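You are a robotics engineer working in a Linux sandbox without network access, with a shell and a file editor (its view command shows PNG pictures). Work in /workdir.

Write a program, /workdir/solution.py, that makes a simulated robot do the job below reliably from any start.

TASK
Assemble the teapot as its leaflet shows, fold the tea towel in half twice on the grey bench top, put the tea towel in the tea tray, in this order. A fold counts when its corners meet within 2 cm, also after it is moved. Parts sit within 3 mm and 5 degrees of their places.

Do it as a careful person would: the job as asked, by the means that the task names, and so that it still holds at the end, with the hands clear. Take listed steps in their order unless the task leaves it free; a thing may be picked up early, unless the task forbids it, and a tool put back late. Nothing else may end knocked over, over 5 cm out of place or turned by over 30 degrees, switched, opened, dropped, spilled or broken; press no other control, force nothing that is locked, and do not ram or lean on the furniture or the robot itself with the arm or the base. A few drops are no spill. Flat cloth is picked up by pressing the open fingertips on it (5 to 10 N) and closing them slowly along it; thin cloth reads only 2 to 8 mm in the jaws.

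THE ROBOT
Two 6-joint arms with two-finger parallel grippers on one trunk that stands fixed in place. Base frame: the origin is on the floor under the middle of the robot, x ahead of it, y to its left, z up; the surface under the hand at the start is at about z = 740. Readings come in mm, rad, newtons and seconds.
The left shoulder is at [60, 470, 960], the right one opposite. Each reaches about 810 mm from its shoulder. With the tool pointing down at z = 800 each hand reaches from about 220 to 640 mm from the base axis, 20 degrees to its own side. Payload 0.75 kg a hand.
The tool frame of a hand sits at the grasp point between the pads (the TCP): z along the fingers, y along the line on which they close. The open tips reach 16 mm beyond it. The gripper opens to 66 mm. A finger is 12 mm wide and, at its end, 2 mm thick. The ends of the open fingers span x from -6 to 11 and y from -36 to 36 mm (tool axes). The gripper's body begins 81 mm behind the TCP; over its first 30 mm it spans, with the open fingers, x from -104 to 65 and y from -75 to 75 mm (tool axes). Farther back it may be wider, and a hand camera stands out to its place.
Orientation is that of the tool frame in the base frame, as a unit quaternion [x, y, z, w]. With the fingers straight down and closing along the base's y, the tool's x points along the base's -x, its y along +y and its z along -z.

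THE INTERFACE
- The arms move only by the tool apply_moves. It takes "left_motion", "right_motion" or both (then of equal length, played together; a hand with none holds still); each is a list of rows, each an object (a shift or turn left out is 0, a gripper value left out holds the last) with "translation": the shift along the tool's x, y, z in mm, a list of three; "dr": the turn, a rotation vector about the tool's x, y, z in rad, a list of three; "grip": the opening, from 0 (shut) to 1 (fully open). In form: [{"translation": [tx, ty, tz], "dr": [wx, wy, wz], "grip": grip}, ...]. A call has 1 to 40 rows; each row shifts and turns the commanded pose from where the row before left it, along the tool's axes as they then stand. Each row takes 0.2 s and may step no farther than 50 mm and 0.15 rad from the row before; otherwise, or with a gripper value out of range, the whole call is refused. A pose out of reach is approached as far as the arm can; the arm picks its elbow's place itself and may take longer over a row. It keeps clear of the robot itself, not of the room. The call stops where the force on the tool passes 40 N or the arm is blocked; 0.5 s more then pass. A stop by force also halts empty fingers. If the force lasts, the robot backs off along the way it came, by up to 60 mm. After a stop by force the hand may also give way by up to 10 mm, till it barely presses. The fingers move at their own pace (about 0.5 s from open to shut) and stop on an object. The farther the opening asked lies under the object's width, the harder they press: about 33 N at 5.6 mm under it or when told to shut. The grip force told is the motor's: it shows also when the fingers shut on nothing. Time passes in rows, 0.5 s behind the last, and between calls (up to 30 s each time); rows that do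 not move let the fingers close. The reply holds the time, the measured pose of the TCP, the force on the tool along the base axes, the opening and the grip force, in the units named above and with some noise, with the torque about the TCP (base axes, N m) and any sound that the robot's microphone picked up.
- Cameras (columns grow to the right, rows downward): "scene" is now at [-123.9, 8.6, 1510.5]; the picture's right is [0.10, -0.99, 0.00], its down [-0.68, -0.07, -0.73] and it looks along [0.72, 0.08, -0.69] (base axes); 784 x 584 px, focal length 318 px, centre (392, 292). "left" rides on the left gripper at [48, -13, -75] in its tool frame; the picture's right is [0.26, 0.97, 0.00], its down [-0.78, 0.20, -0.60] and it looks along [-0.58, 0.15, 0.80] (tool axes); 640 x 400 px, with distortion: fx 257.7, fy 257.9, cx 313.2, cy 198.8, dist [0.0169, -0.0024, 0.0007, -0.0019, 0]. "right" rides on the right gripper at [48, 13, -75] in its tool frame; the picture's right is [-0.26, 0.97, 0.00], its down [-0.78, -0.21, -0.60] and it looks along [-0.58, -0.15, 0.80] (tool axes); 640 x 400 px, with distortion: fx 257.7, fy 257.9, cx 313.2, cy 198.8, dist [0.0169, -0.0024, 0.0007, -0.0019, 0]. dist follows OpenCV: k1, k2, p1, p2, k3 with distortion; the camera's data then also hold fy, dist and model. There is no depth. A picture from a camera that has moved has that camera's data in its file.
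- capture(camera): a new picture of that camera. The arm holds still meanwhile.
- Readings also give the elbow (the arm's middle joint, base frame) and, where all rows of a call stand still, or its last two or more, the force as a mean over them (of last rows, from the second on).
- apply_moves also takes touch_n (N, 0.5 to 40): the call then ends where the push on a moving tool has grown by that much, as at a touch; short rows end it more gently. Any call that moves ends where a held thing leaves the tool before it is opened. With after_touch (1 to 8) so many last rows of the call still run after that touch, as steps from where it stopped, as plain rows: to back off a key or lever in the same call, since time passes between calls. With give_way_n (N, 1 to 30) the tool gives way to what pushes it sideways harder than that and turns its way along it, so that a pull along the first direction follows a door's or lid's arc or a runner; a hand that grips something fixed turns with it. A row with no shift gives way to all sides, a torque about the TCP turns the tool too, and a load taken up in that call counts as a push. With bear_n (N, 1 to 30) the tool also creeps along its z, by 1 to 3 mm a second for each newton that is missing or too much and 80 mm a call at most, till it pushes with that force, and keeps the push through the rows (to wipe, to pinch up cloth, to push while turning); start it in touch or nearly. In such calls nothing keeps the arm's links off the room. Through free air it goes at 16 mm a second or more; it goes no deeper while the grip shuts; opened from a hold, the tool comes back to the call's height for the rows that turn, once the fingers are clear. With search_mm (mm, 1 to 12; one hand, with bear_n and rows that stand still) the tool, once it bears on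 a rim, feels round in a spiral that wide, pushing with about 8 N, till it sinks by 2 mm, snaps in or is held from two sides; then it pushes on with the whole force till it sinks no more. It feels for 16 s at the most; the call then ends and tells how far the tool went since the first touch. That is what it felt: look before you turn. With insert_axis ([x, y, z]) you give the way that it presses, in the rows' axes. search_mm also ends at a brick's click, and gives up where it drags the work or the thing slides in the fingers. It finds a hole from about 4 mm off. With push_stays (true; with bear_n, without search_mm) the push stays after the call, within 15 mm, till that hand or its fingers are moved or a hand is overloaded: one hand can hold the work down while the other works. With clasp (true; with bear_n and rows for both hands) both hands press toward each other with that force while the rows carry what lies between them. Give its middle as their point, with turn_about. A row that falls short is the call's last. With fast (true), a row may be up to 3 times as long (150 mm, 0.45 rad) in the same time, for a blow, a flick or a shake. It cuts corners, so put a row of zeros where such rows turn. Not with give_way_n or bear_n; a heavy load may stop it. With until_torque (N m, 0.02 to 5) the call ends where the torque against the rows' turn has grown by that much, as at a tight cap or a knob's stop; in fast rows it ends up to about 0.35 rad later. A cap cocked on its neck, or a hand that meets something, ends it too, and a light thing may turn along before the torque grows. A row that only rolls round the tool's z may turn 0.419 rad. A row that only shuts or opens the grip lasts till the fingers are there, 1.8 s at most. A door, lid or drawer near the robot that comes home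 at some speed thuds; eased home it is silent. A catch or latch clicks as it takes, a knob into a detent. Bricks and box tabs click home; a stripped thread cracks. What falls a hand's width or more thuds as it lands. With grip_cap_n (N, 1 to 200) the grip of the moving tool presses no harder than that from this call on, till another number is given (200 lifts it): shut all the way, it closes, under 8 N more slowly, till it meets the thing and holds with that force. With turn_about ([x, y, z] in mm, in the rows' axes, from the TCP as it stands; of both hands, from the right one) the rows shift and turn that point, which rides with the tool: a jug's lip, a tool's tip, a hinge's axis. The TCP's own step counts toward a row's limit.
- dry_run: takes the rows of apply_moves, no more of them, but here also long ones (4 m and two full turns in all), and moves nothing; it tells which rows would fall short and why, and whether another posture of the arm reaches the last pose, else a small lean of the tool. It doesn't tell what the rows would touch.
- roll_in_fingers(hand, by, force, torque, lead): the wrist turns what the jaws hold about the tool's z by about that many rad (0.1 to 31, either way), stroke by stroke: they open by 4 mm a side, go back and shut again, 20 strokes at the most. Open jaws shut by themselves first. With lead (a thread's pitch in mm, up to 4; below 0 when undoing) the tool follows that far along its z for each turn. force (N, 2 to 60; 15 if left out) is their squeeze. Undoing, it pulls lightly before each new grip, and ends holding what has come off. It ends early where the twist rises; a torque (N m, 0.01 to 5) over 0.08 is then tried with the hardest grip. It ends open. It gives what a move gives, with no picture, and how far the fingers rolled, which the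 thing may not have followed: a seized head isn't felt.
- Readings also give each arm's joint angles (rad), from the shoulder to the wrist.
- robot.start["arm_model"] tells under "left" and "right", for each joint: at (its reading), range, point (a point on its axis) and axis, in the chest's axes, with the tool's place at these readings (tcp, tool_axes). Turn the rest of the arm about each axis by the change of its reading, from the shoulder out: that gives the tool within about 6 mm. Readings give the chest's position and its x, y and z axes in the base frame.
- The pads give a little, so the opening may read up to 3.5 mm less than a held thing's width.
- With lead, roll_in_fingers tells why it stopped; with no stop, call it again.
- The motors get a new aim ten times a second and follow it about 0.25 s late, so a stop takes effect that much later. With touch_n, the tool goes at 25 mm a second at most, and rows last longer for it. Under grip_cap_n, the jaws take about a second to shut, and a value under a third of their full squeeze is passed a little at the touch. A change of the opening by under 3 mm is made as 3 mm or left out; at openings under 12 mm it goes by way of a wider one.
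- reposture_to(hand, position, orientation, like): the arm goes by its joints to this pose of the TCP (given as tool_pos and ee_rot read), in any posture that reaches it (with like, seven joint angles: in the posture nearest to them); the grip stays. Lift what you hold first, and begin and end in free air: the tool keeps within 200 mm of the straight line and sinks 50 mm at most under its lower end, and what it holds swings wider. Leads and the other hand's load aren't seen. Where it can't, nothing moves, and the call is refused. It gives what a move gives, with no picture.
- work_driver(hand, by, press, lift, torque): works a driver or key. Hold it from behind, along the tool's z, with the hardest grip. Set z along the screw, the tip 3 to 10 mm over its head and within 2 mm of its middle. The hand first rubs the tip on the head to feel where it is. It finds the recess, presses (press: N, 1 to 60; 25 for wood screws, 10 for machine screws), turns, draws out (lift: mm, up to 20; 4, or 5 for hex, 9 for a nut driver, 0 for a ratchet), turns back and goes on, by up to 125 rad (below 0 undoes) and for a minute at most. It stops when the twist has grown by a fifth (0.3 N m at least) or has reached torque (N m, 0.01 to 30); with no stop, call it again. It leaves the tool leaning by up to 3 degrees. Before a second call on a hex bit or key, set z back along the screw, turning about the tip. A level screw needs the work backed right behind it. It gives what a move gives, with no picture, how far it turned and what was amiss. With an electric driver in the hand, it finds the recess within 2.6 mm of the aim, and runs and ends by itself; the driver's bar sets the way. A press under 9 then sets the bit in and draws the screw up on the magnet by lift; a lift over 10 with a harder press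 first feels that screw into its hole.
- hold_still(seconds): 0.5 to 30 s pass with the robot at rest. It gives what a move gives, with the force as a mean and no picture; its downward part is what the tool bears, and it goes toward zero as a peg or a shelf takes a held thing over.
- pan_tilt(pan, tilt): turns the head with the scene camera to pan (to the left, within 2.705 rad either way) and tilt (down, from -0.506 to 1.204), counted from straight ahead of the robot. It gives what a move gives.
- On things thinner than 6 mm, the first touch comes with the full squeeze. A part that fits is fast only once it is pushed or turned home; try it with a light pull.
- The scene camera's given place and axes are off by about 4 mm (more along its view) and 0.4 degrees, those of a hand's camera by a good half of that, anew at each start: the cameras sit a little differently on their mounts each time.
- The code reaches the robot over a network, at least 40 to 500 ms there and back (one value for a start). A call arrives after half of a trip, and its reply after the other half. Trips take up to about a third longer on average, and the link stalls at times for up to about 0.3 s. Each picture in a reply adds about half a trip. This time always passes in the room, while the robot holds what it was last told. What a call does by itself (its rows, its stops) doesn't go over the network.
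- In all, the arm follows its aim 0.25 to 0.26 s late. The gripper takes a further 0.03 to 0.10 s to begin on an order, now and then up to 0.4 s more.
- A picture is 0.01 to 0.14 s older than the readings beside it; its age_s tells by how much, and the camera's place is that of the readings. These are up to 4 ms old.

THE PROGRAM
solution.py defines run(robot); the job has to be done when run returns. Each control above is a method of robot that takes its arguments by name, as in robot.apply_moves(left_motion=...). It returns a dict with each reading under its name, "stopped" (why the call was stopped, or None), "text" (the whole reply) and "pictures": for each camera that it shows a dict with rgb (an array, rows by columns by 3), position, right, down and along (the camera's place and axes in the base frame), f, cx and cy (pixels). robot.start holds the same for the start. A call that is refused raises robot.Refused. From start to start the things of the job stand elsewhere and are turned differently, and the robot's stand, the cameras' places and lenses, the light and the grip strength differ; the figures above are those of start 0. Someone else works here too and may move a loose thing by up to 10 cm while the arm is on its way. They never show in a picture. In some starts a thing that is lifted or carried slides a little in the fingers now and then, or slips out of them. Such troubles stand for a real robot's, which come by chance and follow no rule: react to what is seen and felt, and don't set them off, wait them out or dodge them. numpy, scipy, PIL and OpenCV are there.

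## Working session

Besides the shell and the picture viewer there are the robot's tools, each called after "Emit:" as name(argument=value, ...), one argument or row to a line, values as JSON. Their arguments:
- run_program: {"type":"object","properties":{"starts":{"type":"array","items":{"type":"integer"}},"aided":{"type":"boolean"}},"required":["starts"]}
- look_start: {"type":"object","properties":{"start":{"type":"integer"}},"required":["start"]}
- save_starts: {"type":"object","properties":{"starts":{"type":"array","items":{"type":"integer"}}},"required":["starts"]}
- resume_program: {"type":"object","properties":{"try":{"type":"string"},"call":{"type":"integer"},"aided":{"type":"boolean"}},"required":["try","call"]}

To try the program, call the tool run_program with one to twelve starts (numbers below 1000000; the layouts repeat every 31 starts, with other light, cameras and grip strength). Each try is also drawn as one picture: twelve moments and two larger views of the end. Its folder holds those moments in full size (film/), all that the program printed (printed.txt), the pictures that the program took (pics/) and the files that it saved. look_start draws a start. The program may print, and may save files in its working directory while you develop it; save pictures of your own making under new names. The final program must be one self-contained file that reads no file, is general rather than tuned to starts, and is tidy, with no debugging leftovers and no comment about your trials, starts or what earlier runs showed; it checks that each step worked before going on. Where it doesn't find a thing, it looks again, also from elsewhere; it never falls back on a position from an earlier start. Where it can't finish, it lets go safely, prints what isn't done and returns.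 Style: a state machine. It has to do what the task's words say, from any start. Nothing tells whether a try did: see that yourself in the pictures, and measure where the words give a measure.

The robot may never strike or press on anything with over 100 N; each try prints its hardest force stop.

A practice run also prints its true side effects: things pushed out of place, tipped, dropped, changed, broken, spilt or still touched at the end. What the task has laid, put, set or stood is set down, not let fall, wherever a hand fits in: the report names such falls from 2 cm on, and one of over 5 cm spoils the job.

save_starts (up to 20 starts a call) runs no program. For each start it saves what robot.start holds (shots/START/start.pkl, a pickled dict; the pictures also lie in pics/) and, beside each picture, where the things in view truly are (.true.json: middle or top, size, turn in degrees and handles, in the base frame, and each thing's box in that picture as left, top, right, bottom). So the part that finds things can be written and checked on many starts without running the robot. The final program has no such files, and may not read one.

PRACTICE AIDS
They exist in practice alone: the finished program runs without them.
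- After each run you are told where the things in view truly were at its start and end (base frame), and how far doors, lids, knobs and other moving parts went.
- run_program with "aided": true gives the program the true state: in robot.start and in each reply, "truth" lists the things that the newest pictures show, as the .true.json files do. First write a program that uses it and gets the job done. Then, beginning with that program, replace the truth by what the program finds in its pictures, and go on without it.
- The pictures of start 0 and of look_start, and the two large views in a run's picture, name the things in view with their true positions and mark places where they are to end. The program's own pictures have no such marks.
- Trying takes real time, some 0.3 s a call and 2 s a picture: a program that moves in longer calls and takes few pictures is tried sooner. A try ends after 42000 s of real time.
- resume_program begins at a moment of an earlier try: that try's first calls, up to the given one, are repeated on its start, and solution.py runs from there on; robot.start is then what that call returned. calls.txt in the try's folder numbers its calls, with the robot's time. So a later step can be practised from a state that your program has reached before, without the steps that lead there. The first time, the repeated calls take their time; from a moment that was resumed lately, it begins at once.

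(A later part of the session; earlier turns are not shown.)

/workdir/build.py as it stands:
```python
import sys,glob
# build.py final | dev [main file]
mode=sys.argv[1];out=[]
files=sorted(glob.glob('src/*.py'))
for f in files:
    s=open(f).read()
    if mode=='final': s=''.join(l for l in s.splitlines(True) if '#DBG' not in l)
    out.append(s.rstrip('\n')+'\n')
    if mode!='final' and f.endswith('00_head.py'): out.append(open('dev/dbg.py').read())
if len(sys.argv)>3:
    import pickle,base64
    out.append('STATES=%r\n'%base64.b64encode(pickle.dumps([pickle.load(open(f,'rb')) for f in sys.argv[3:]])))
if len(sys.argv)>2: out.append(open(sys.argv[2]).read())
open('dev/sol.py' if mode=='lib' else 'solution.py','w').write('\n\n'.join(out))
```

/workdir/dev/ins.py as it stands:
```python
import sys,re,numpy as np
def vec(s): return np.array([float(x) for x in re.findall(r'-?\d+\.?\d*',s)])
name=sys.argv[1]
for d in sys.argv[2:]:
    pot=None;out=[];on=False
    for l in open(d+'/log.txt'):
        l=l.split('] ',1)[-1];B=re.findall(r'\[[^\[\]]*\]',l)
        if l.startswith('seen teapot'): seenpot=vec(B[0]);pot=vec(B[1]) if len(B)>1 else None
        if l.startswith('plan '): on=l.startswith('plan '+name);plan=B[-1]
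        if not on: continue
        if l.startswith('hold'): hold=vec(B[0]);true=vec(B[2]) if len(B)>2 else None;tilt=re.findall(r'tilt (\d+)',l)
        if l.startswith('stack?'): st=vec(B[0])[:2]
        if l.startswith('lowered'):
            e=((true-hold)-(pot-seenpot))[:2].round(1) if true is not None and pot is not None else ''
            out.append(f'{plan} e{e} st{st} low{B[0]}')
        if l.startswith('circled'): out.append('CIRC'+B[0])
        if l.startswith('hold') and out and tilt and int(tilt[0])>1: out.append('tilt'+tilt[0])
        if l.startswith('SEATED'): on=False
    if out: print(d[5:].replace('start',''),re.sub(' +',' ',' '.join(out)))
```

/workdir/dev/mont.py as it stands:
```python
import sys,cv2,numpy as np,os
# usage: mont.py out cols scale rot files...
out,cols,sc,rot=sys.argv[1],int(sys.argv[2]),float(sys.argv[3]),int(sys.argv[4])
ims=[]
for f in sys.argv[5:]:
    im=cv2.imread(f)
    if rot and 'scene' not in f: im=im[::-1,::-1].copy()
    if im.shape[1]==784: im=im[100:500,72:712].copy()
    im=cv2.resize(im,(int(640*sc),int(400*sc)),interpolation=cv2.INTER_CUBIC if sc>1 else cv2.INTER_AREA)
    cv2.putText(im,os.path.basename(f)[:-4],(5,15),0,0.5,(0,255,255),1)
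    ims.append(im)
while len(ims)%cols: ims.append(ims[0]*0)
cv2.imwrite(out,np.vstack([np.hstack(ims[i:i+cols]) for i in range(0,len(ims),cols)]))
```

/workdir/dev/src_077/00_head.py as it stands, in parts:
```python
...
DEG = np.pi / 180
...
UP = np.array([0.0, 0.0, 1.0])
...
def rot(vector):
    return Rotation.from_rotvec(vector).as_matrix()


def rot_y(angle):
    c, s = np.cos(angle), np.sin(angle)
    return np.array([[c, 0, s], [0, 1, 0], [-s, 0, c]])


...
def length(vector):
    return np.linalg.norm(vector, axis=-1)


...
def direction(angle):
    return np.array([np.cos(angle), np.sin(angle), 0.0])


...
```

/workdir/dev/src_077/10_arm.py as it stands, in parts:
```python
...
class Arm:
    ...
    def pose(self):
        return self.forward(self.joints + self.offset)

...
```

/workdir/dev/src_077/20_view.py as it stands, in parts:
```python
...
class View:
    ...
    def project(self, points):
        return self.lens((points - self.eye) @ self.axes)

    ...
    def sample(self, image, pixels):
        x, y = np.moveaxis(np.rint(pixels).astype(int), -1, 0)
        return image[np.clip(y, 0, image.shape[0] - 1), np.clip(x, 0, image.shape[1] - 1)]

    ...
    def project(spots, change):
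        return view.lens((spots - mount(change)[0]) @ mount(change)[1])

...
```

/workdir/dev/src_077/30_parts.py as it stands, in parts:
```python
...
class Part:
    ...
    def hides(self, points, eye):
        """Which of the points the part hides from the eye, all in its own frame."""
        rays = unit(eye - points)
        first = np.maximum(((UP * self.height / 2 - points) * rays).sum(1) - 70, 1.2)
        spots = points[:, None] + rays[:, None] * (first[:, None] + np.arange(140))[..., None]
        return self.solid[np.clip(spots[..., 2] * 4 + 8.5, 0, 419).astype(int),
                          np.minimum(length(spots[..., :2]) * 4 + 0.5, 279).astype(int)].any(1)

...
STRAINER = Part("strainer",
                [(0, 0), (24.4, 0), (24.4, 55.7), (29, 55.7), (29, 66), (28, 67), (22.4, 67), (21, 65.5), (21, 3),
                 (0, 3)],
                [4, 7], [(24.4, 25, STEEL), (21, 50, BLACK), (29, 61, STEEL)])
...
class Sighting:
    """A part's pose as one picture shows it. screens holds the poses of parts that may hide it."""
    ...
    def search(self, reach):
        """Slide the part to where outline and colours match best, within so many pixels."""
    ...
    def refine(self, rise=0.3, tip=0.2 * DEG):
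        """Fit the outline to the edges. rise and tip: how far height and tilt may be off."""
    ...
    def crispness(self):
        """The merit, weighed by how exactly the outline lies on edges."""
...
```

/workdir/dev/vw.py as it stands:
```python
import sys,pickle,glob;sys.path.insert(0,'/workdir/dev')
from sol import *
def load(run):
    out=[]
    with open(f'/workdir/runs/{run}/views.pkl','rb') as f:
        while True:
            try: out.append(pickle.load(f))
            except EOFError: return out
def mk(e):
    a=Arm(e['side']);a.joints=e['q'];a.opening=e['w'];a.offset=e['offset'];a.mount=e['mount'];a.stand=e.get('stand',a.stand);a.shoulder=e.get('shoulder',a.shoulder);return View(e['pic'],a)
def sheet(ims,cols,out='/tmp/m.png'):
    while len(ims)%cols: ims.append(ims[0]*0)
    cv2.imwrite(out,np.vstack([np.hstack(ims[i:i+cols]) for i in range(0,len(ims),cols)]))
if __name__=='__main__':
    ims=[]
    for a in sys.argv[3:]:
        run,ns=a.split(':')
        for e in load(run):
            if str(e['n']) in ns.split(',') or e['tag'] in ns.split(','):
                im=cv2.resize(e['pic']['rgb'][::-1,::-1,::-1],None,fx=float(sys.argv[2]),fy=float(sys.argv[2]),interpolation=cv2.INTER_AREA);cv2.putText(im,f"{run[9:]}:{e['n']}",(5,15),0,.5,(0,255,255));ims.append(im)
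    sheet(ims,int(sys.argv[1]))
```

```bash
cd /workdir && cat dev/hold_s.py; ls runs/077_start291/pics/*left.png | tail -14; grep -n "capture" runs/077_start291/calls.txt | tail -30 | head -20
```

```text
import re,glob,sys,numpy as np
np.set_printoptions(precision=1,suppress=True)
H={'dish':13,'tealight':16,'ring':45,'teapot':92,'strainer':67,'lid':32}
for f in sorted(glob.glob(f'/workdir/runs/{sys.argv[1]}*/log.txt')):
    L=open(f).read().split('\n')
    for i,l in enumerate(L):
        if '] hold ' in l and 'TRUE' in l:
            A=[np.array(x.replace(',',' ').split(),float) for x in re.findall(r'\[([^\]]*)\]',l)];k=[k for k in H if k+' ' in l][0]
            e=A[1]-A[3]+[0,0,H[k]/2];t=float(l.split(']')[2].split()[0]);tt=int(l.split()[-1])
            if np.abs(e).max()>2.6 or abs(t-tt)>3 or np.abs(A[2]).max()>2.5: print(f[23:-8],int(A[0][0]),k,'err',e,'chg',A[2],t,tt,L[i-1].split('likeliest')[-1])
runs/077_start291/pics/246_left.png
runs/077_start291/pics/248_left.png
runs/077_start291/pics/250_left.png
runs/077_start291/pics/263_left.png
runs/077_start291/pics/267_left.png
runs/077_start291/pics/275_left.png
runs/077_start291/pics/277_left.png
runs/077_start291/pics/279_left.png
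runs/077_start291/pics/288_left.png
runs/077_start291/pics/291_left.png
runs/077_start291/pics/293_left.png
runs/077_start291/pics/301_left.png
runs/077_start291/pics/307_left.png
runs/077_start291/pics/315_left.png
161:161 362.9 s capture
163:163 366.0 s capture
173:173 382.6 s capture
176:176 388.1 s capture
188:188 408.0 s capture
190:190 413.5 s capture
192:192 417.0 s capture
199:199 429.4 s capture
202:202 435.3 s capture
209:209 447.2 s capture
211:211 452.6 s capture
213:213 456.9 s capture
225:225 480.9 s capture
228:228 488.0 s capture
236:236 501.4 s capture
238:238 506.8 s capture
240:240 510.1 s capture
248:248 527.7 s capture
251:251 533.3 s capture
253:253 536.4 s capture
```

```bash
cd /workdir && P=runs/077_start291/pics; python dev/mont.py /tmp/a.png 4 1.0 1 $P/279_left.png $P/288_left.png $P/293_left.png $P/301_left.png; cat dev/hold_t.py; cat dev/guard.py
```

```text
from fit_t import *
import sol;sol.dbg=lambda *a:globals().update(LAST=a)
ER=[]
for f in sorted(glob.glob(f'/workdir/runs/{sys.argv[1]}*/log.txt'))[int(sys.argv[2])::2]:
    E={e['n']:e for e in load(f.split('/')[-2])};hold=None
    for l in open(f):
        if '] seen ' in l: hold=None
        if '] hold ' in l:
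            A=[np.array(x.replace(',',' ').split(),float) for x in re.findall(r'\[([^\]]*)\]',l)];p=[p for p in PARTS if 'hold '+p.name+' ' in l][0];v=mk(E[int(A[0][0])]);pt,ax=v.tool
            if hold is None: hold=(A[1]-pt)@ax-A[2],ax.T
            s=as_held(v,p,hold);chg=(s.foot-pt)@ax-hold[0];tt=int(l.split()[-1])
            if s.merit>FAIR_MATCH: hold=(s.foot-pt)@ax,ax.T@s.axes
            e=s.foot+s.axes[:,2]*p.height/2-A[3];ER.append(e)
            if np.abs(e).max()>2.6 or abs(s.tilt/DEG-tt)>3 or np.abs(chg).max()>2 or s.merit<.3: print(f[23:-8],int(A[0][0]),v.arm.side,key(p),'err',e,'chg',chg,round(s.tilt/DEG),tt,round(s.merit,2),LAST[1][::5],max(LAST[1]))
print(np.mean(ER,0),np.std(ER,0))
_follow=Rig.follow
def follow(self,paths,*a,**k):
    L,R=self.arms;n=len(next(iter(paths.values())));P={x:paths.get(x,[x.pose]*n) for x in self.arms}
    if len(self.bench.feet)==7 and self.bench.feet[LID][2]>800:
        g=[min(room(L,l,L.opening,hand_points(r,R.opening)),room(R,r,R.opening,hand_points(l,L.opening))) for l,r in zip(P[L],P[R]) if length(l[0]-r[0])<330]
        ob=self.bench.obstacles();o=min(room(x,p,x.opening,ob) for x in paths for p in paths[x])
        bad=[(x.side,i,x.inverse(p)/DEG) for x in paths for i,p in enumerate(paths[x]) if not x.reaches(p)]
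        if g and min(g)<15 or o<10 or bad: dbg('   close',min(g+[99]),'obst',o,bad[-1:])
    r=_follow(self,paths,*a,**k)
    e={x.side:x.pose[0]-p[-1][0] for x,p in paths.items() if length(x.pose[0]-p[-1][0])>7 and p[-1][0][2]<1040}
    if e and not r: dbg('   off',e)
    return r
Rig.follow=follow
```

View /tmp/a.png

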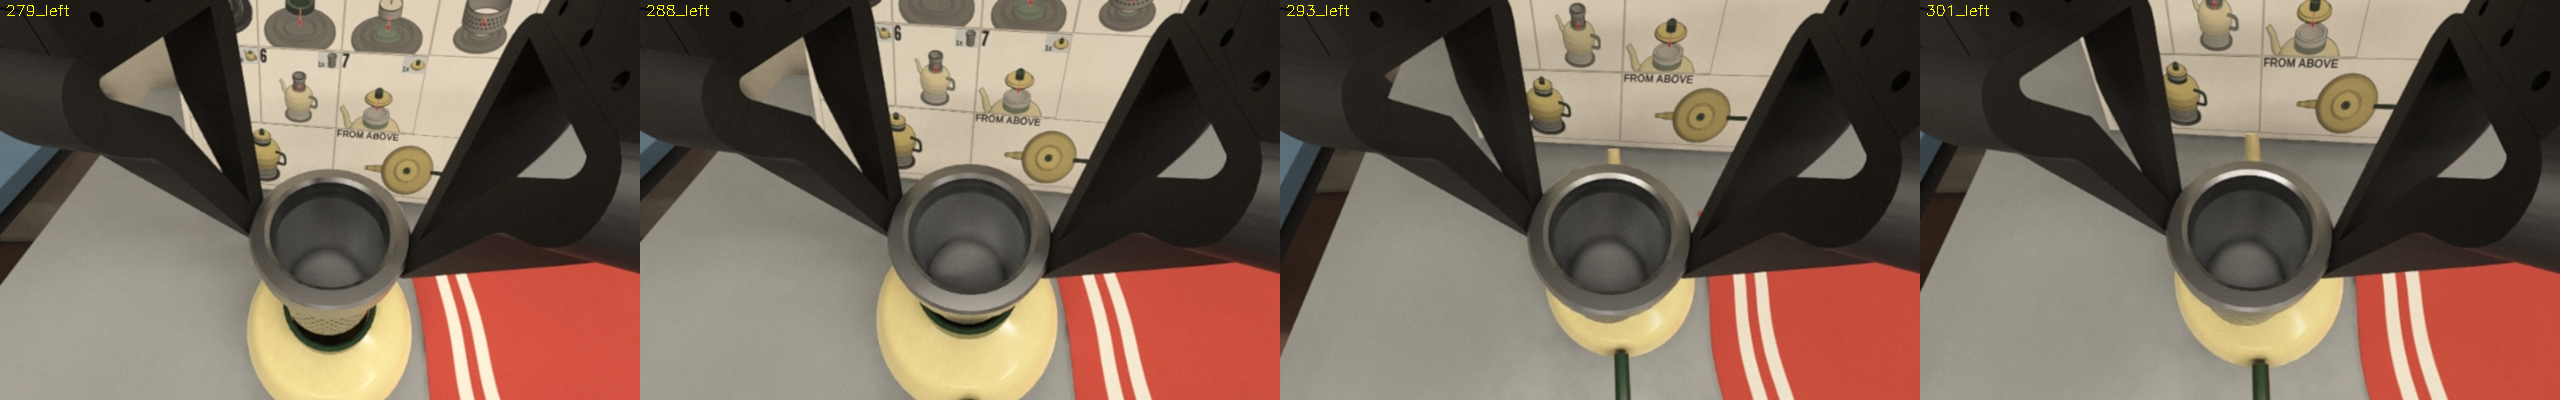

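```bash
cd /workdir && python dev/ins.py strainer runs/07[0-9]* runs/06[3-9]* 2>/dev/null | cut -c1-170 | head -80; cat dev/fit_t.py
```

```text
076_221 [(-2, 0), (-37, 0)] e[0.4 0. ] st[-1.5 0.4] low[-0.2 -0.5 2.3] CIRC[-0.7 0.2 -0.4]
076_236 [(-72, 0), (-27, 0)] e[-0.1 0.5] st[-0.9 0.4] low[ 0.2 -0.9 0.6]
076_238 [(17, 0), (-3, 0)] e[-0.5 0.3] st[-0.6 -0.6] low[-0.2 -0.3 -0.3]
076_240 [(15, 0), (-23, 0)] e[0.4 0.8] st[-1.7 0.4] low[1. 0.3 1.3]
076_250 [(-45, 0), (-17, 0)] e[ 1.4 -0.4] st[-1.2 -0. ] low[-0.4 -0.8 0.1]
076_251 [(-61, 0), (-33, 0)] e[ 0.7 -0.1] st[-1.2 0.4] low[ 0.8 -0. -0. ]
076_258 [(-65, 0), (-25, 0)] e[1.2 0.9] st[-0.9 0.3] low[ 0.3 -0.4 0.7] tilt2
076_259 [(21, 0), (3, 0)] e[1.5 1.3] st[-1.2 0. ] low[0.7 0. 4.4] CIRC[ 0.4 0.3 -3.6]
076_267 [(-72, 0), (-27, 0)] e[0. 1.] st[-0.9 -0.3] low[ 0.8 -0.4 3. ] CIRC[-0.3 1. -0.7]
076_269 [(16, 0), (-4, 0)] e[0.9 0.3] st[-1. 0.] low[0.2 0.1 1. ]
076_276 [(9, 0), (-12, 0)] e[ 0.1 -0.1] st[-1.3 0.2] low[ 1.6 -0.8 5. ] CIRC[-0.6 -0.6 -3.1]
076_277 [(-2, 0), (-22, 0)] e[ 0.8 -0.1] st[-0.7 0.4] low[-1.4 0.9 -2.6]
077_279 [(27, 0), (-4, 0)] e[0.4 1. ] st[-1.6 0.2] low[ 1.4 -1.1 2. ]
077_280 [(116, 0), (2, 0)] e[0.7 0.2] st[-1.5 -0.1] low[ 0.9 0.2 -2.2]
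077_283 [(-2, 0), (-37, 0)] e[-0.4 0.4] st[-0.8 0.3] low[-0.4 0.1 1.5]
077_284 [(5, 0), (-23, 0)] e[1. 0.2] st[-1.6 -0.2] low[ 0.6 -0.9 4.7] CIRC[-0.4 -0.3 -3.2]
077_285 [(-60, 0), (-21, 0)] e[0.6 0.8] st[-0.7 0.1] low[-0.5 0.2 -0.2]
077_286 [(-23, 25), (-18, 25)] e[1.3 1.2] st[-1.2 0. ] low[ 0.2 -0.5 0. ]
077_287 [(-37, 0), (-22, 0)] e[ 1.1 -0.2] st[-1.2 0.8] low[ 0.9 -0.9 2. ] CIRC[-1.3 0.6 -1.9]
077_288 [(-4, 0), (-23, 0)] e[0.6 1.5] st[-1.5 0.4] low[-0.4 -1.1 1.4]
077_291 [(8, 0), (-15, 0)] e[0.7 0.4] st[-1.2 0.1] low[ 2.7 -0. 6.7] CIRC[-2.3 -0.7 0.6] tilt6 tilt9 tilt9 [(8, 0), (-15, 0)] e[-2.9 2. ] st[ 1.7 -1.1] low[ 2.5 -0.8 2.7]
077_292 [(19, 0), (-13, 0)] e[0. 0.1] st[-0.9 0. ] low[-0.3 0.1 1.3]
077_293 [(8, 10), (-21, 10)] e[0.8 0.1] st[-1. 0.1] low[-0.4 -0.9 2.3] CIRC[ 0.2 -0.9 0.6]
from vw import *
import re
C=pickle.load(open('/tmp/truecal.pkl','rb'));key=lambda p:p.name.split()[-1]
def cases(runs):
    for run in runs:
        L={}
        for l in open(f'/workdir/runs/{run}/log.txt'):
            m=re.match(r'\[(\d+) \d+\] (seen|hold|SEATED) ([a-z ]+) ',l)
            if m: L[int(m[1])]=(m[2],[p for p in PARTS if p.name==m[3]][0])
        for e in load(run):
            if e['n'] not in L: continue
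            if (run,e['side']) in C: e['offset'],e['shoulder']=C[run,e['side']]
            v=mk(e);tag,p=L[e['n']];T={p:e['truth'][key(p)] for p in PARTS}
            poses={p:(at_height(t['centre'],(sum(t['foot_top_z'])+t['centre'][2])/3-p.height/2),UPRIGHT) for p,t in T.items()}
            yield run,e,v,tag,p,poses,T[p]['tilt']
def crop(s,txt,size=300,dots=True):
    u=s.lines()[1];u=u[s.view.sample(s.view.clear,u)];c=(u.max(0)+u.min(0))/2;k=size/(np.ptp(u,axis=0).max()*1.2);h=size/2
    im=cv2.warpAffine((255*(s.view.rgb[...,::-1]/255)**.6).astype('u1'),np.array([[-k,0,h+k*c[0]],[0,-k,h+k*c[1]]]),(size,size),flags=cv2.INTER_CUBIC)
    for q in u[:len(u)*dots]: cv2.circle(im,tuple(np.rint(h-k*(q-c)).astype(int).tolist()),1,(255,0,255),-1)
    cv2.putText(im,txt,(3,12),0,.45,(0,255,255));return im
if __name__=='__main__':
    ims=[]
    for run,e,v,tag,p,poses,tilt in cases(sys.argv[1:]):
        s=Sighting(v,p,(poses[p][0]+[1.5,-1,0],UPRIGHT),poses if tag!='hold' else None).search(12);f0=s.foot
        s.refine(*{'seen':(1,),'hold':(1,3*DEG),'SEATED':(3,4*DEG)}[tag])
        print(run[9:],e['n'],tag,key(p),tilt,'search',(f0-poses[p][0])[:2],'fit',s.foot-poses[p][0],round(s.tilt/DEG,1),round(s.merit,2),(s.foot-v.tool[0])@v.tool[1] if tag=='hold' else '')
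        if tag!='seen': ims.append(crop(s,f"{run[9:]}:{e['n']} {tag}",256))
    sheet(ims[:36],6)
```

```bash
cd /workdir && cat dev/vw.py; grep -l "hold strainer" runs/*/log.txt | wc -l; grep -H "hold strainer" runs/*/log.txt | grep TRUE | grep -v "tilt [012] " | grep -v "tilt [012]$" | sed 's/  */ /g' | cut -c1-200 | head -40
```

```text
import sys,pickle,glob;sys.path.insert(0,'/workdir/dev')
from sol import *
def load(run):
    out=[]
    with open(f'/workdir/runs/{run}/views.pkl','rb') as f:
        while True:
            try: out.append(pickle.load(f))
            except EOFError: return out
def mk(e):
    a=Arm(e['side']);a.joints=e['q'];a.opening=e['w'];a.offset=e['offset'];a.mount=e['mount'];a.stand=e.get('stand',a.stand);a.shoulder=e.get('shoulder',a.shoulder);return View(e['pic'],a)
def sheet(ims,cols,out='/tmp/m.png'):
    while len(ims)%cols: ims.append(ims[0]*0)
    cv2.imwrite(out,np.vstack([np.hstack(ims[i:i+cols]) for i in range(0,len(ims),cols)]))
if __name__=='__main__':
    ims=[]
    for a in sys.argv[3:]:
        run,ns=a.split(':')
        for e in load(run):
            if str(e['n']) in ns.split(',') or e['tag'] in ns.split(','):
                im=cv2.resize(e['pic']['rgb'][::-1,::-1,::-1],None,fx=float(sys.argv[2]),fy=float(sys.argv[2]),interpolation=cv2.INTER_AREA);cv2.putText(im,f"{run[9:]}:{e['n']}",(5,15),0,.5,(0,255,255));ims.append(im)
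    sheet(ims,int(sys.argv[1]))
125
runs/014_start19/log.txt:[257 514] hold strainer 56.20 0.55 [503.4 242.7 880.1] 5.51 [-6. 0. 1.] TRUE [501.0, 243.0, 912.0] z [874.0, 949.0] tilt 7
runs/057_start48/log.txt:[308 580] hold strainer 56.20 0.50 [611.1 355.4 880.3] 0.40 [-0.8 0.1 -0.2] TRUE [611.0, 354.0, 914.0] z [878.0, 949.0] tilt 3
runs/057_start48/log.txt:[316 600] hold strainer 56.20 0.41 [471.2 495.6 754.1] 0.28 [ 1.5 -0.4 4.8] TRUE [472.0, 496.0, 787.0] z [752.0, 822.0] tilt 3
runs/060_start105/log.txt:[249 527] hold strainer 66.00 0.01 [439.2 531.7 757.9] 0.20 [ 1.7 1.5 -0. ] TRUE [530.0, 21.0, 768.0] z [731.0, 804.0] tilt 86 yaw -100.0
runs/060_start106/log.txt:[248 519] hold strainer 65.90 0.00 [444. 577.3 759.3] 0.67 [ 0.5 -1.4 0. ] TRUE [387.0, 144.0, 768.0] z [725.0, 810.0] tilt 85 yaw 139.0
runs/060_start107/log.txt:[266 580] hold strainer 66.10 0.01 [410. 512.7 760.4] 0.59 [ 1.5 1.2 -0.3] TRUE [449.0, 114.0, 768.0] z [731.0, 804.0] tilt 86 yaw -41.0
runs/060_start108/log.txt:[298 633] hold strainer 66.00 0.01 [347.6 535.9 759.4] 0.40 [ 0.3 -0.2 0. ] TRUE [604.0, 154.0, 767.0] z [733.0, 802.0] tilt 85 yaw -36.0
runs/060_start109/log.txt:[273 630] hold strainer 66.00 0.01 [443.6 434. 757.6] 0.24 [ 0.5 0.7 -0. ] TRUE [403.0, 166.0, 767.0] z [731.0, 804.0] tilt 85 yaw 163.0
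runs/060_start110/log.txt:[264 644] hold strainer 66.00 0.02 [472.1 495.8 752.2] 0.65 [0.3 1.2 8.1] TRUE [526.0, 120.0, 768.0] z [731.0, 804.0] tilt 86 yaw -76.0
runs/060_start111/log.txt:[263 588] hold strainer 66.00 0.02 [348.3 507.3 757.7] 0.76 [ 0.4 -0. 0. ] TRUE [479.0, -82.0, 768.0] z [731.0, 805.0] tilt 85 yaw -3.0
runs/060_start112/log.txt:[257 548] hold strainer 66.00 -0.00 [566.3 365.4 763.6] 0.61 [-1.9 -1.1 0. ] TRUE [545.0, 59.0, 768.0] z [731.0, 804.0] tilt 86 yaw -104.0
runs/060_start113/log.txt:[296 586] hold strainer 66.10 -0.00 [380.1 57.5 760.3] 0.74 [-1.9 -0.8 0. ] TRUE [338.0, 111.0, 768.0] z [731.0, 804.0] tilt 85 yaw 121.0
runs/060_start114/log.txt:[254 499] hold strainer 65.90 -0.00 [561.6 596.5 760.9] 0.37 [-0.4 1.9 -0. ] TRUE [398.0, 155.0, 767.0] z [731.0, 804.0] tilt 85 yaw -31.0
runs/060_start115/log.txt:[271 630] hold strainer 66.00 -0.00 [556.4 557.5 762.7] 0.46 [ 1.8 -0.2 0. ] TRUE [477.0, 67.0, 768.0] z [725.0, 810.0] tilt 86 yaw -47.0
runs/060_start116/log.txt:[256 552] hold strainer 66.00 0.01 [353.1 520.3 758.2] 0.41 [-0.6 -1.9 -0. ] TRUE [473.0, 124.0, 768.0] z [725.0, 810.0] tilt 86 yaw 139.0
runs/061_start106/log.txt:[273 570] hold strainer 65.90 -0.00 [440.2 578.1 749.5] 0.37 [0. 0.1 8. ] TRUE [389.0, 143.0, 768.0] z [725.0, 810.0] tilt 85 yaw 142.0
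runs/061_start106/log.txt:[293 619] hold strainer 56.30 0.47 [411.1 163.5 835.7] 84.76 [ 0.8 -0.4 -1. ] TRUE [389.0, 141.0, 838.0] z [795.0, 881.0] tilt 85 yaw 141.0
runs/061_start107/log.txt:[257 571] hold strainer 66.10 0.01 [410.3 508.8 760.2] 0.16 [ 1.5 -1.2 -0.1] TRUE [449.0, 114.0, 768.0] z [731.0, 804.0] tilt 86 yaw -34.0
runs/061_start107/log.txt:[281 645] hold strainer 56.30 0.66 [477.1 132.6 839.4] 91.48 [-3. -0.1 -5.1] TRUE [450.0, 113.0, 836.0] z [800.0, 873.0] tilt 86 yaw -36.0
runs/061_start112/log.txt:[249 531] hold strainer 66.00 0.01 [560.3 361.2 755. ] 0.67 [0.3 0.5 8. ] TRUE [547.0, 61.0, 768.0] z [732.0, 804.0] tilt 86 yaw -104.0
runs/061_start112/log.txt:[269 583] hold strainer 56.70 0.61 [580.4 57.3 834.3] 85.18 [-1.7 -0.1 1.5] TRUE [548.0, 60.0, 838.0] z [801.0, 874.0] tilt 86 yaw -105.0
runs/061_start112/log.txt:[271 592] hold strainer 56.70 0.53 [349.5 36.2 756.3] 0.57 [-1.5 0.9 1.7] TRUE [349.0, 37.0, 791.0] z [753.0, 828.0] tilt 6 yaw -136.0
runs/061_start114/log.txt:[255 508] hold strainer 65.90 0.00 [560.8 596.5 759.6] 0.20 [-0.1 -0.3 0. ] TRUE [389.0, 156.0, 767.0] z [731.0, 804.0] tilt 85 yaw -25.0
runs/062_start117/log.txt:[282 641] hold strainer 57.10 0.52 [487.3 530.8 833. ] 85.05 [0. 1. 0.1] TRUE [475.0, 563.0, 836.0] z [797.0, 875.0] tilt 85 yaw 11.0
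runs/068_start234/log.txt:[271 546] hold strainer 56.20 0.51 [610.1 354.9 880.6] 0.54 [-0.7 -0. -0.2] TRUE [611.0, 354.0, 914.0] z [878.0, 949.0] tilt 3 yaw -113.0
runs/077_start291/log.txt:[248 527] hold strainer 57.10 0.60 [503.2 345.5 872.6] 15.07 [-14.2 0.2 -1.9] TRUE [491.0, 349.0, 906.0] z [869.0, 943.0] tilt 6 yaw -106.0
runs/077_start291/log.txt:[251 533] hold strainer 57.10 0.58 [463.5 359.5 926.6] 0.48 [-0.1 0.3 0.1] TRUE [460.0, 360.0, 961.0] z [923.0, 1000.0] tilt 9 yaw -106.0
runs/077_start291/log.txt:[253 536] hold strainer 57.10 0.56 [489.9 350.9 897.1] 0.25 [-0.2 -0.4 0.1] TRUE [486.0, 352.0, 932.0] z [894.0, 971.0] tilt 9 yaw -106.0
runs/077_start291/log.txt:[260 552] hold strainer 57.10 0.52 [492.3 349.9 872. ] 0.46 [-1.2 -0.3 -0.3] TRUE [487.0, 352.0, 910.0] z [870.0, 949.0] tilt 11 yaw -107.0
```

```bash
cd /workdir && python build.py lib && cat > dev/floor_t.py <<'E'
from vw import *
import re
np.set_printoptions(precision=2,suppress=True,linewidth=200)
def profile(seen,R=(15,19.5),ang=np.arange(-30,30.1,0.5)):
    view=seen.view;top=seen.foot+67*seen.axes[:,2];hinge=view.tool[1][:,1]
    circle=np.array([direction(a) for a in np.arange(0,360,6)*DEG])
    out=[]
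    for a in ang:
        axes=rot(a*DEG*hinge)@seen.axes;foot=top-67*axes[:,2]
        eye=(view.eye-foot)@axes
        inner,outer=[r*circle+3*UP for r in R]
        shown=~STRAINER.hides(inner,eye)&~STRAINER.hides(outer,eye)
        t=[view.sample(view.colour[...,0],view.project(foot+p@axes.T)) for p in (inner,outer)]
        out.append(((t[0]-t[1])*shown).sum()/max(shown.sum(),12))
    return ang,np.array(out)
if __name__=='__main__':
  S=[]
  for f in sorted(sum((glob.glob(f'/workdir/runs/{a}*/log.txt') for a in sys.argv[1:]),[])):
    try: E={e['n']:e for e in load(f.split('/')[-2])}
    except Exception: continue
    for l in open(f):
        if '] hold strainer' in l and 'TRUE' in l:
            A=[np.array(x.replace(',',' ').split(),float) for x in re.findall(r'\[([^\]]*)\]',l)];tt=int(re.findall(r'tilt (\d+)',l)[0])
            if tt>40 or int(A[0][0]) not in E: continue
            v=mk(E[int(A[0][0])]);pt,ax=v.tool
            t=float(l.split(']')[2].split()[0])
            axes=np.eye(3)
            if t>3: axes=rot(-t*DEG*ax[:,1])
            s=Sighting(v,STRAINER,(A[1],axes)).search(3).refine(0.6,0.5*DEG)
            ang,p=profile(s);b=p.argmax();second=p[abs(ang-ang[b])>6].max()
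            S.append((ang[b],p[b],second,tt))
            if tt>1 or abs(ang[b])>1.6 or second>.6*p[b]: print(f[14:-8],int(A[0][0]),'true',tt,'was',t,'swing',ang[b],round(p[b],2),round(second,2))
  S=np.array(S);g=S[:,3]<=1;print(len(S),S[g].mean(0),S[g].std(0),S[g].min(0))
E
cd dev && time python floor_t.py 07 068 057_start48 061_start112 2>&1 | tail -50
```

```text
061_start112 271 true 6 was 0.57 swing -15.0 0.23 0.12
068_start217 261 true 0 was 0.6 swing -2.0 0.37 0.06
068_start218 267 true 1 was 0.32 swing -2.0 0.27 0.06
068_start219 253 true 0 was 0.52 swing -2.0 0.35 0.06
068_start233 276 true 1 was 0.25 swing -2.0 0.36 0.05
068_start234 259 true 1 was 0.79 swing -2.0 0.31 0.06
068_start234 261 true 0 was 0.32 swing -2.0 0.29 0.04
068_start234 263 true 0 was 0.52 swing -2.0 0.29 0.05
068_start234 271 true 3 was 0.54 swing -4.5 0.3 0.05
068_start235 248 true 0 was 0.06 swing -2.5 0.3 0.07
068_start237 319 true 0 was 0.39 swing -2.0 0.32 0.07
068_start240 276 true 0 was 0.4 swing -2.0 0.39 0.07
068_start240 280 true 0 was 5.69 swing 17.0 0.23 0.17
076_start221 275 true 0 was 0.06 swing -2.0 0.35 0.04
076_start238 261 true 0 was 0.16 swing -5.5 0.23 0.12
076_start238 263 true 1 was 0.74 swing -5.5 0.22 0.11
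076_start238 265 true 0 was 0.35 swing -4.5 0.22 0.11
076_start238 271 true 0 was 0.44 swing -4.5 0.22 0.1
076_start240 265 true 0 was 0.39 swing -2.0 0.38 0.07
076_start250 226 true 0 was 0.39 swing -2.0 0.34 0.05
076_start250 233 true 0 was 0.31 swing -2.0 0.34 0.06
076_start258 248 true 0 was 0.53 swing -2.0 0.35 0.08
076_start258 301 true 2 was 0.37 swing -0.5 0.33 0.08
076_start269 247 true 1 was 0.74 swing -2.0 0.28 0.07
076_start269 249 true 0 was 0.23 swing -2.0 0.28 0.07
076_start276 259 true 0 was 0.35 swing -2.0 0.35 0.05
077_start280 262 true 1 was 0.53 swing -2.0 0.29 0.08
077_start280 271 true 1 was 0.2 swing -2.0 0.34 0.07
077_start283 258 true 0 was 0.07 swing -2.5 0.32 0.06
077_start286 257 true 0 was 0.63 swing -19.5 0.59 0.13
077_start286 259 true 0 was 0.48 swing -19.0 0.6 0.11
077_start286 261 true 1 was 0.42 swing -19.0 0.61 0.11
077_start286 265 true 0 was 0.3 swing -19.0 0.65 0.11
077_start287 278 true 0 was 0.23 swing -5.0 0.23 0.11
077_start287 280 true 1 was 0.56 swing -5.0 0.24 0.1
077_start287 282 true 0 was 0.23 swing -4.5 0.27 0.12
077_start287 290 true 0 was 0.13 swing -4.5 0.27 0.12
077_start291 236 true 0 was 0.4 swing -2.5 0.28 0.07
077_start291 248 true 6 was 15.07 swing 7.0 0.18 0.1
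077_start291 251 true 9 was 0.48 swing 7.0 0.25 0.08
077_start291 253 true 9 was 0.25 swing 7.0 0.26 0.08
077_start291 260 true 11 was 0.46 swing 8.5 0.21 0.1
077_start292 264 true 0 was 0.36 swing -2.0 0.37 0.06
077_start293 278 true 0 was 0.43 swing -2.0 0.31 0.08
140 [-2.06  0.31  0.08  0.22] [3.53 0.06 0.02 0.41] [-19.5    0.22   0.04   0.  ]
real	0m23.818s
user	0m21.543s
sys	0m1.187s
```

```bash
cd /workdir && cat > dev/swing_t.py <<'E'
from vw import *
import re
np.set_printoptions(precision=2,suppress=True,linewidth=200)
SW=np.arange(-24,25,3)
def prof(v,hold,piv):
    pt,ax=v.tool;pv=hold[0]+piv*hold[1][:,2];out=[]
    for sw in SW:
        R=rot_y(sw*DEG);pose=pt+ax@(pv+R@(hold[0]-pv)),ax@R@hold[1]
        s=Sighting(v,STRAINER,pose).search(3).refine(0.6,0.5*DEG)
        out.append((s.crispness()+.04)/(1+(length(s.foot-pose[0])/3)**2))
    return np.array(out)
S=[]
for f in sorted(sum((glob.glob(f'/workdir/runs/{a}*/log.txt') for a in sys.argv[2:]),[]))[int(sys.argv[1])::2]:
    try: E={e['n']:e for e in load(f.split('/')[-2])}
    except Exception: continue
    hold=None;low=False
    for l in open(f):
        if '] seen ' in l: hold=None;low=False
        if '] lowered' in l: low=True
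        if '] hold strainer' in l and 'TRUE' in l:
            A=[np.array(x.replace(',',' ').split(),float) for x in re.findall(r'\[([^\]]*)\]',l)];tt=int(re.findall(r'tilt (\d+)',l)[0])
            if tt>40 or int(A[0][0]) not in E: continue
            v=mk(E[int(A[0][0])]);pt,ax=v.tool
            if not low:
                s=Sighting(v,STRAINER,(A[1],np.eye(3))).search(3).refine(0.6,0.5*DEG);hold=(s.foot-pt)@ax,ax.T@s.axes;continue
            p=prof(v,hold,61);b=p.argmax();S.append(SW[b])
            if tt>1 or SW[b]: print(f[14:-8],int(A[0][0]),'true',tt,'swing',SW[b],np.rint(p*100).astype(int))
print(S)
E
cd dev; for i in 0 1; do python swing_t.py $i 07 06[4-9] 057_start48 > /tmp/s$i.txt 2>&1 & done; wait; cat /tmp/s0.txt /tmp/s1.txt | sed 's/np.int64//g'
```

```text
076_start258 301 true 2 swing 3 [21 18 17 16 16 19 17 23 20 29 18 12  9  6  8  9  7]
[(0), (0), (0), (3), (0), (0), (0), (0), (0), (0), (0)]
068_start234 271 true 3 swing -3 [18 14 13 12 16 15 16 28 16  9  8  7  5  8  7  8  7]
077_start291 248 true 6 swing -12 [19 16 14 20 23 22 22 18 11 14  8  9  7  8 10  9  7]
077_start291 251 true 9 swing -9 [19 18 15 17 20 25 20 18 10 12  7  8  8  8  9  8  7]
077_start291 253 true 9 swing -9 [19 17 15 19 20 28 20 16 10 12  8  9  9  9  9  8  7]
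077_start291 260 true 11 swing -15 [16 17 20 23 12 15  9 14 12 13  8 10  9  9  8  7  6]
[(-3), (0), (0), (0), (0), (0), (0), (0), (0), (0), (0), (-12), (-9), (-9), (-15), (0)]
```

```bash
cd /workdir && grep -H "\] fallen" runs/*/log.txt | sed 's/  */ /g; s/runs.//; s/.log.txt//' | cut -c1-150 | grep -v 077_start289 | head -40; cat dev/fal.py | head -40; ls shots | wc -l; grep -h "around \(strainer\|warmer ring\)" runs/0[67]*/log.txt | awk '{print $4,$5,$6}' | sort | uniq -c | sort -k2,3 | awk '{printf "%s ", $0}' | sed 's/  */ /g' | cut -c1-1500
```

```text
061_start106:[281 584] fallen 0.43 [412.4 167.6 765.3] 85.29 -135.00 TRUE [389.0, 143.0, 768.0] z [725.0, 810.0] tilt 85 yaw 142.0
061_start107:[265 587] fallen 0.31 [422.8 89. 765.2] 85.30 45.01 TRUE [449.0, 114.0, 768.0] z [731.0, 804.0] tilt 86 yaw -34.0
061_start112:[257 547] fallen 0.42 [577.3 63.4 765.3] 85.31 180.00 TRUE [547.0, 61.0, 768.0] z [732.0, 804.0] tilt 86 yaw -104.0
061_start114:[263 522] fallen 0.32 [381.6 123.5 765.2] 85.30 75.01 TRUE [389.0, 156.0, 767.0] z [731.0, 804.0] tilt 85 yaw -25.0
061_start114:[270 558] fallen 0.29 [375.4 125.3 765.2] 85.29 75.00 TRUE [389.0, 156.0, 767.0] z [731.0, 804.0] tilt 85 yaw -25.0
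061_start114:[277 594] fallen 0.34 [372.2 124.8 765.2] 85.30 60.01 TRUE [389.0, 156.0, 767.0] z [731.0, 804.0] tilt 85 yaw -25.0
061_start114:[311 691] fallen 0.21 [780.7 736.4 764.3] 85.30 -0.00 TRUE [389.0, 156.0, 767.0] z [731.0, 804.0] tilt 85 yaw -25.0
062_start117:[270 600] fallen 0.53 [484.1 531.3 764.2] 85.29 104.98 TRUE [474.0, 563.0, 767.0] z [727.0, 808.0] tilt 85 yaw 10.0
068_start236:[326 648] fallen 0.31 [458.1 338.7 764.3] 85.30 -0.00 TRUE [503.0, 327.0, 767.0] z [724.0, 809.0] tilt 85 yaw 127.0
077_start291:[271 573] fallen 0.10 [552.5 297.1 764.3] 85.30 -15.00 TRUE [503.0, 346.0, 898.0] z [856.0, 939.0] tilt 72 yaw -110.0
import sys;sys.path.insert(0,'/workdir/dev')
import sol,glob,json,re,pickle;from sol import *
from PIL import Image
sol.dbg=lambda *a:None
def cases():
    for d in sorted(glob.glob('/workdir/runs/060_start*')):
        L=[l for l in open(d+'/log.txt') if 'around strainer' in l and 'tilt 8' in l]
        st=sorted(glob.glob(d+'/state*.pkl'),key=lambda f:int(re.findall(r'\d+',f)[-1]));s=pickle.load(open(st[-2],'rb'))
        for l,f in zip(L[::-1],sorted(glob.glob(d+'/pics/*scene.png'))[::-1]):
            j=json.load(open(f[:-3]+'json'));j['rgb']=np.array(Image.open(f).convert('RGB'));v=View(j);v.correct(s['scene'])
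            yield d[-3:],v,np.array(eval(re.search(r'TRUE (\[.*?\])',l)[1])),s
if __name__=='__main__':
    T=[]
    for n,v,c,s in cases():
        x,y=v.project(c).astype(int);t=cv2.resize(v.rgb[y-25:y+25,x-25:x+25],(200,200),interpolation=cv2.INTER_CUBIC);cv2.putText(t,n,(2,14),0,.5,(255,255,0));T.append(t)
    T+=[T[0]*0]*(-len(T)%7);Image.fromarray(np.vstack([np.hstack(T[i:i+7]) for i in range(0,len(T),7)])).save('/tmp/a.png')
40
 1 strainer 0.25 [ 1 strainer 0.28 [573.4 1 strainer 0.28 [744.4 4 strainer 0.28 [ 1 strainer 0.29 [ 1 strainer 0.30 [ 1 strainer 0.31 [ 1 strainer 0.32 [573.2 1 strainer 0.32 [573.3 2 strainer 0.32 [ 1 strainer 0.33 [573.3 6 strainer 0.33 [ 2 strainer 0.34 [ 1 strainer 0.35 [ 1 strainer 0.36 [295.6 1 strainer 0.36 [295.8 1 strainer 0.37 [295.3 1 strainer 0.37 [296.4 1 strainer 0.37 [864.2 1 strainer 0.38 [ 1 strainer 0.38 [295.7 1 strainer 0.38 [861.8 1 strainer 0.38 [891.1 1 strainer 0.39 [424.4 1 strainer 0.39 [452. 1 strainer 0.39 [860.6 1 strainer 0.39 [891.5 1 strainer 0.40 [311.1 1 strainer 0.40 [421.9 1 strainer 0.40 [891.3 1 strainer 0.41 [ 1 strainer 0.41 [432. 1 strainer 0.41 [760.5 1 strainer 0.41 [894.2 1 strainer 0.42 [ 1 strainer 0.42 [452.7 1 strainer 0.42 [453.4 2 strainer 0.43 [ 1 strainer 0.44 [986.3 1 strainer 0.45 [ 1 strainer 0.45 [962.4 1 strainer 0.46 [895.3 1 strainer 0.48 [875. 1 strainer 0.51 [585.5 1 strainer 0.52 [979.8 1 strainer 0.54 [611.9 1 strainer 0.60 [963.7 1 strainer 0.61 [424.6 1 strainer 0.61 [530. 1 strainer 0.61 [992.1 1 strainer 0.62 [443.2 1 strainer 0.63 [552.1 1 strainer 0.64 [451.3 1 strainer 0.64 [478.2 1 strainer 0.64 [552.1 1 strainer 0.64 [618.1 1 strainer 0.65 [424.5 1 strainer 0.66 [570.2 1 strainer 0.67 [424.3 1 strainer 0.67 [426. 1 strainer 0.68 [424.1 1 strainer 0.68 [516.6 1 strainer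 0.68 [518. 1 strainer 0.69 [426. 1 strainer 0.69 [452.6 1 strainer 0.69 [478. 1 strainer 0.70 [350.7 1 strainer 0.70 [424.1 1 strainer 0.
```

```bash
cd /workdir && grep -H "around " runs/*/log.txt | sed 's/  */ /g; s/runs.//; s/.log.txt//; s/\[ /[/g' | awk '{for(i=4;i<9;i++) if($i ~ /^0\.[0-9][0-9]$/){m=$i; x=substr($(i+1),2)+0; if(x>740 && m>0.39) print $1,$4,m,$(i+1),$(i+2); break}}' | head -30; cat dev/pv.py | head -30; ls shots | tr '\n' ' '
```

```text
057_start50:[226 lid 0.66 [754.7 -448.7
057_start50:[267 lid 0.66 [754.7 -448.8
058_start69:[236 lid 0.67 [754.2 -336.2
058_start69:[251 lid 0.69 [755. -337.6
059_start99:[274 lid 0.67 [778.5 -169.5
059_start99:[276 lid 0.69 [778.8 -170.6
059_start99:[278 lid 0.65 [778.6 -168.9
059_start99:[280 lid 0.67 [778.7 -169.5
059_start99:[282 lid 0.72 [778.7 -170.5
060_start105:[259 strainer 0.41 [894.2 77.7
060_start105:[261 strainer 0.61 [992.1 241.
060_start106:[256 strainer 0.52 [979.8 7.6
060_start107:[274 strainer 0.42 [800.1 -138.9
060_start107:[278 strainer 0.43 [805.3 -137.1
060_start108:[306 strainer 0.45 [962.4 500.4
060_start109:[281 strainer 0.44 [986.3 295.5
060_start110:[272 strainer 0.48 [875. -78.8
060_start111:[271 strainer 0.60 [963.7 145.6
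060_start112:[265 lid 0.65 [752.1 -447.6
060_start113:[304 strainer 0.41 [760.5 -86.6
060_start113:[308 strainer 0.46 [895.3 -85.1
060_start114:[262 strainer 0.40 [891.3 59.2
060_start116:[264 strainer 0.41 [842.9 -130.4
060_start116:[268 strainer 0.43 [845. -129.1
061_start112:[257 lid 0.68 [751.9 -447.9
065_start128:[153 tealight 0.81 [782.8 -191.4
065_start128:[155 tealight 0.84 [781.5 -190.8
065_start128:[157 tealight 0.83 [783.6 -191.8
065_start128:[159 tealight 0.84 [782.8 -191.8
065_start128:[161 tealight 0.85 [781.8 -190.8
from sv import *
import os
GIVEN={'left':([48,-13,-75],[[0.26,0.97,0],[-0.78,0.20,-0.60],[-0.58,0.15,0.80]]),'right':([48,13,-75],[[-0.26,0.97,0],[-0.78,-0.21,-0.60],[-0.58,-0.15,0.80]])}
S0=pickle.load(open('/workdir/shots/0/start.pkl','rb'))
for side in GIVEN:
    R=Rotation.from_quat(S0[side+'_ee_rot']).as_matrix();p=S0['pictures'][side]
    GIVEN[side]=(np.array(p['position'])-S0[side+'_tool_pos'])@R,R.T@rot(rotvec(np.column_stack([p[k] for k in('right','down','along')])))
def snap_view(f,opening):
    """View for a dbg snapshot file"""
    d=os.path.dirname(f);side=f.split('_')[-2];im=np.array(Image.open(f))[::-1,::-1];n=int(os.path.basename(f)[1:4])
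    for g in sorted(glob.glob(d+f'/pics/*_{side}.png'))[::-1]:
        if np.array_equal(np.array(Image.open(g).convert('RGB')),im): break
    else: raise KeyError(f)
    j=json.load(open(g[:-3]+'json'));j['rgb']=np.ascontiguousarray(im)
    a=Arm(side);s=first_state(d)['arms'][side=='right'];vars(a).update(s)
    R=rot(rotvec(np.column_stack([j[k] for k in('right','down','along')])))@GIVEN[side][1].T;p=np.array(j['position'])-R@GIVEN[side][0]
    a.joints=a.angles(p-a.given_shoulder,R);a.opening=opening
    return View(j,a)
0 1 10 11 12 13 14 15 16 17 18 19 2 20 21 22 23 24 25 26 27 28 29 3 30 31 32 33 34 35 36 37 38 39 4 5 6 7 8 9 
```

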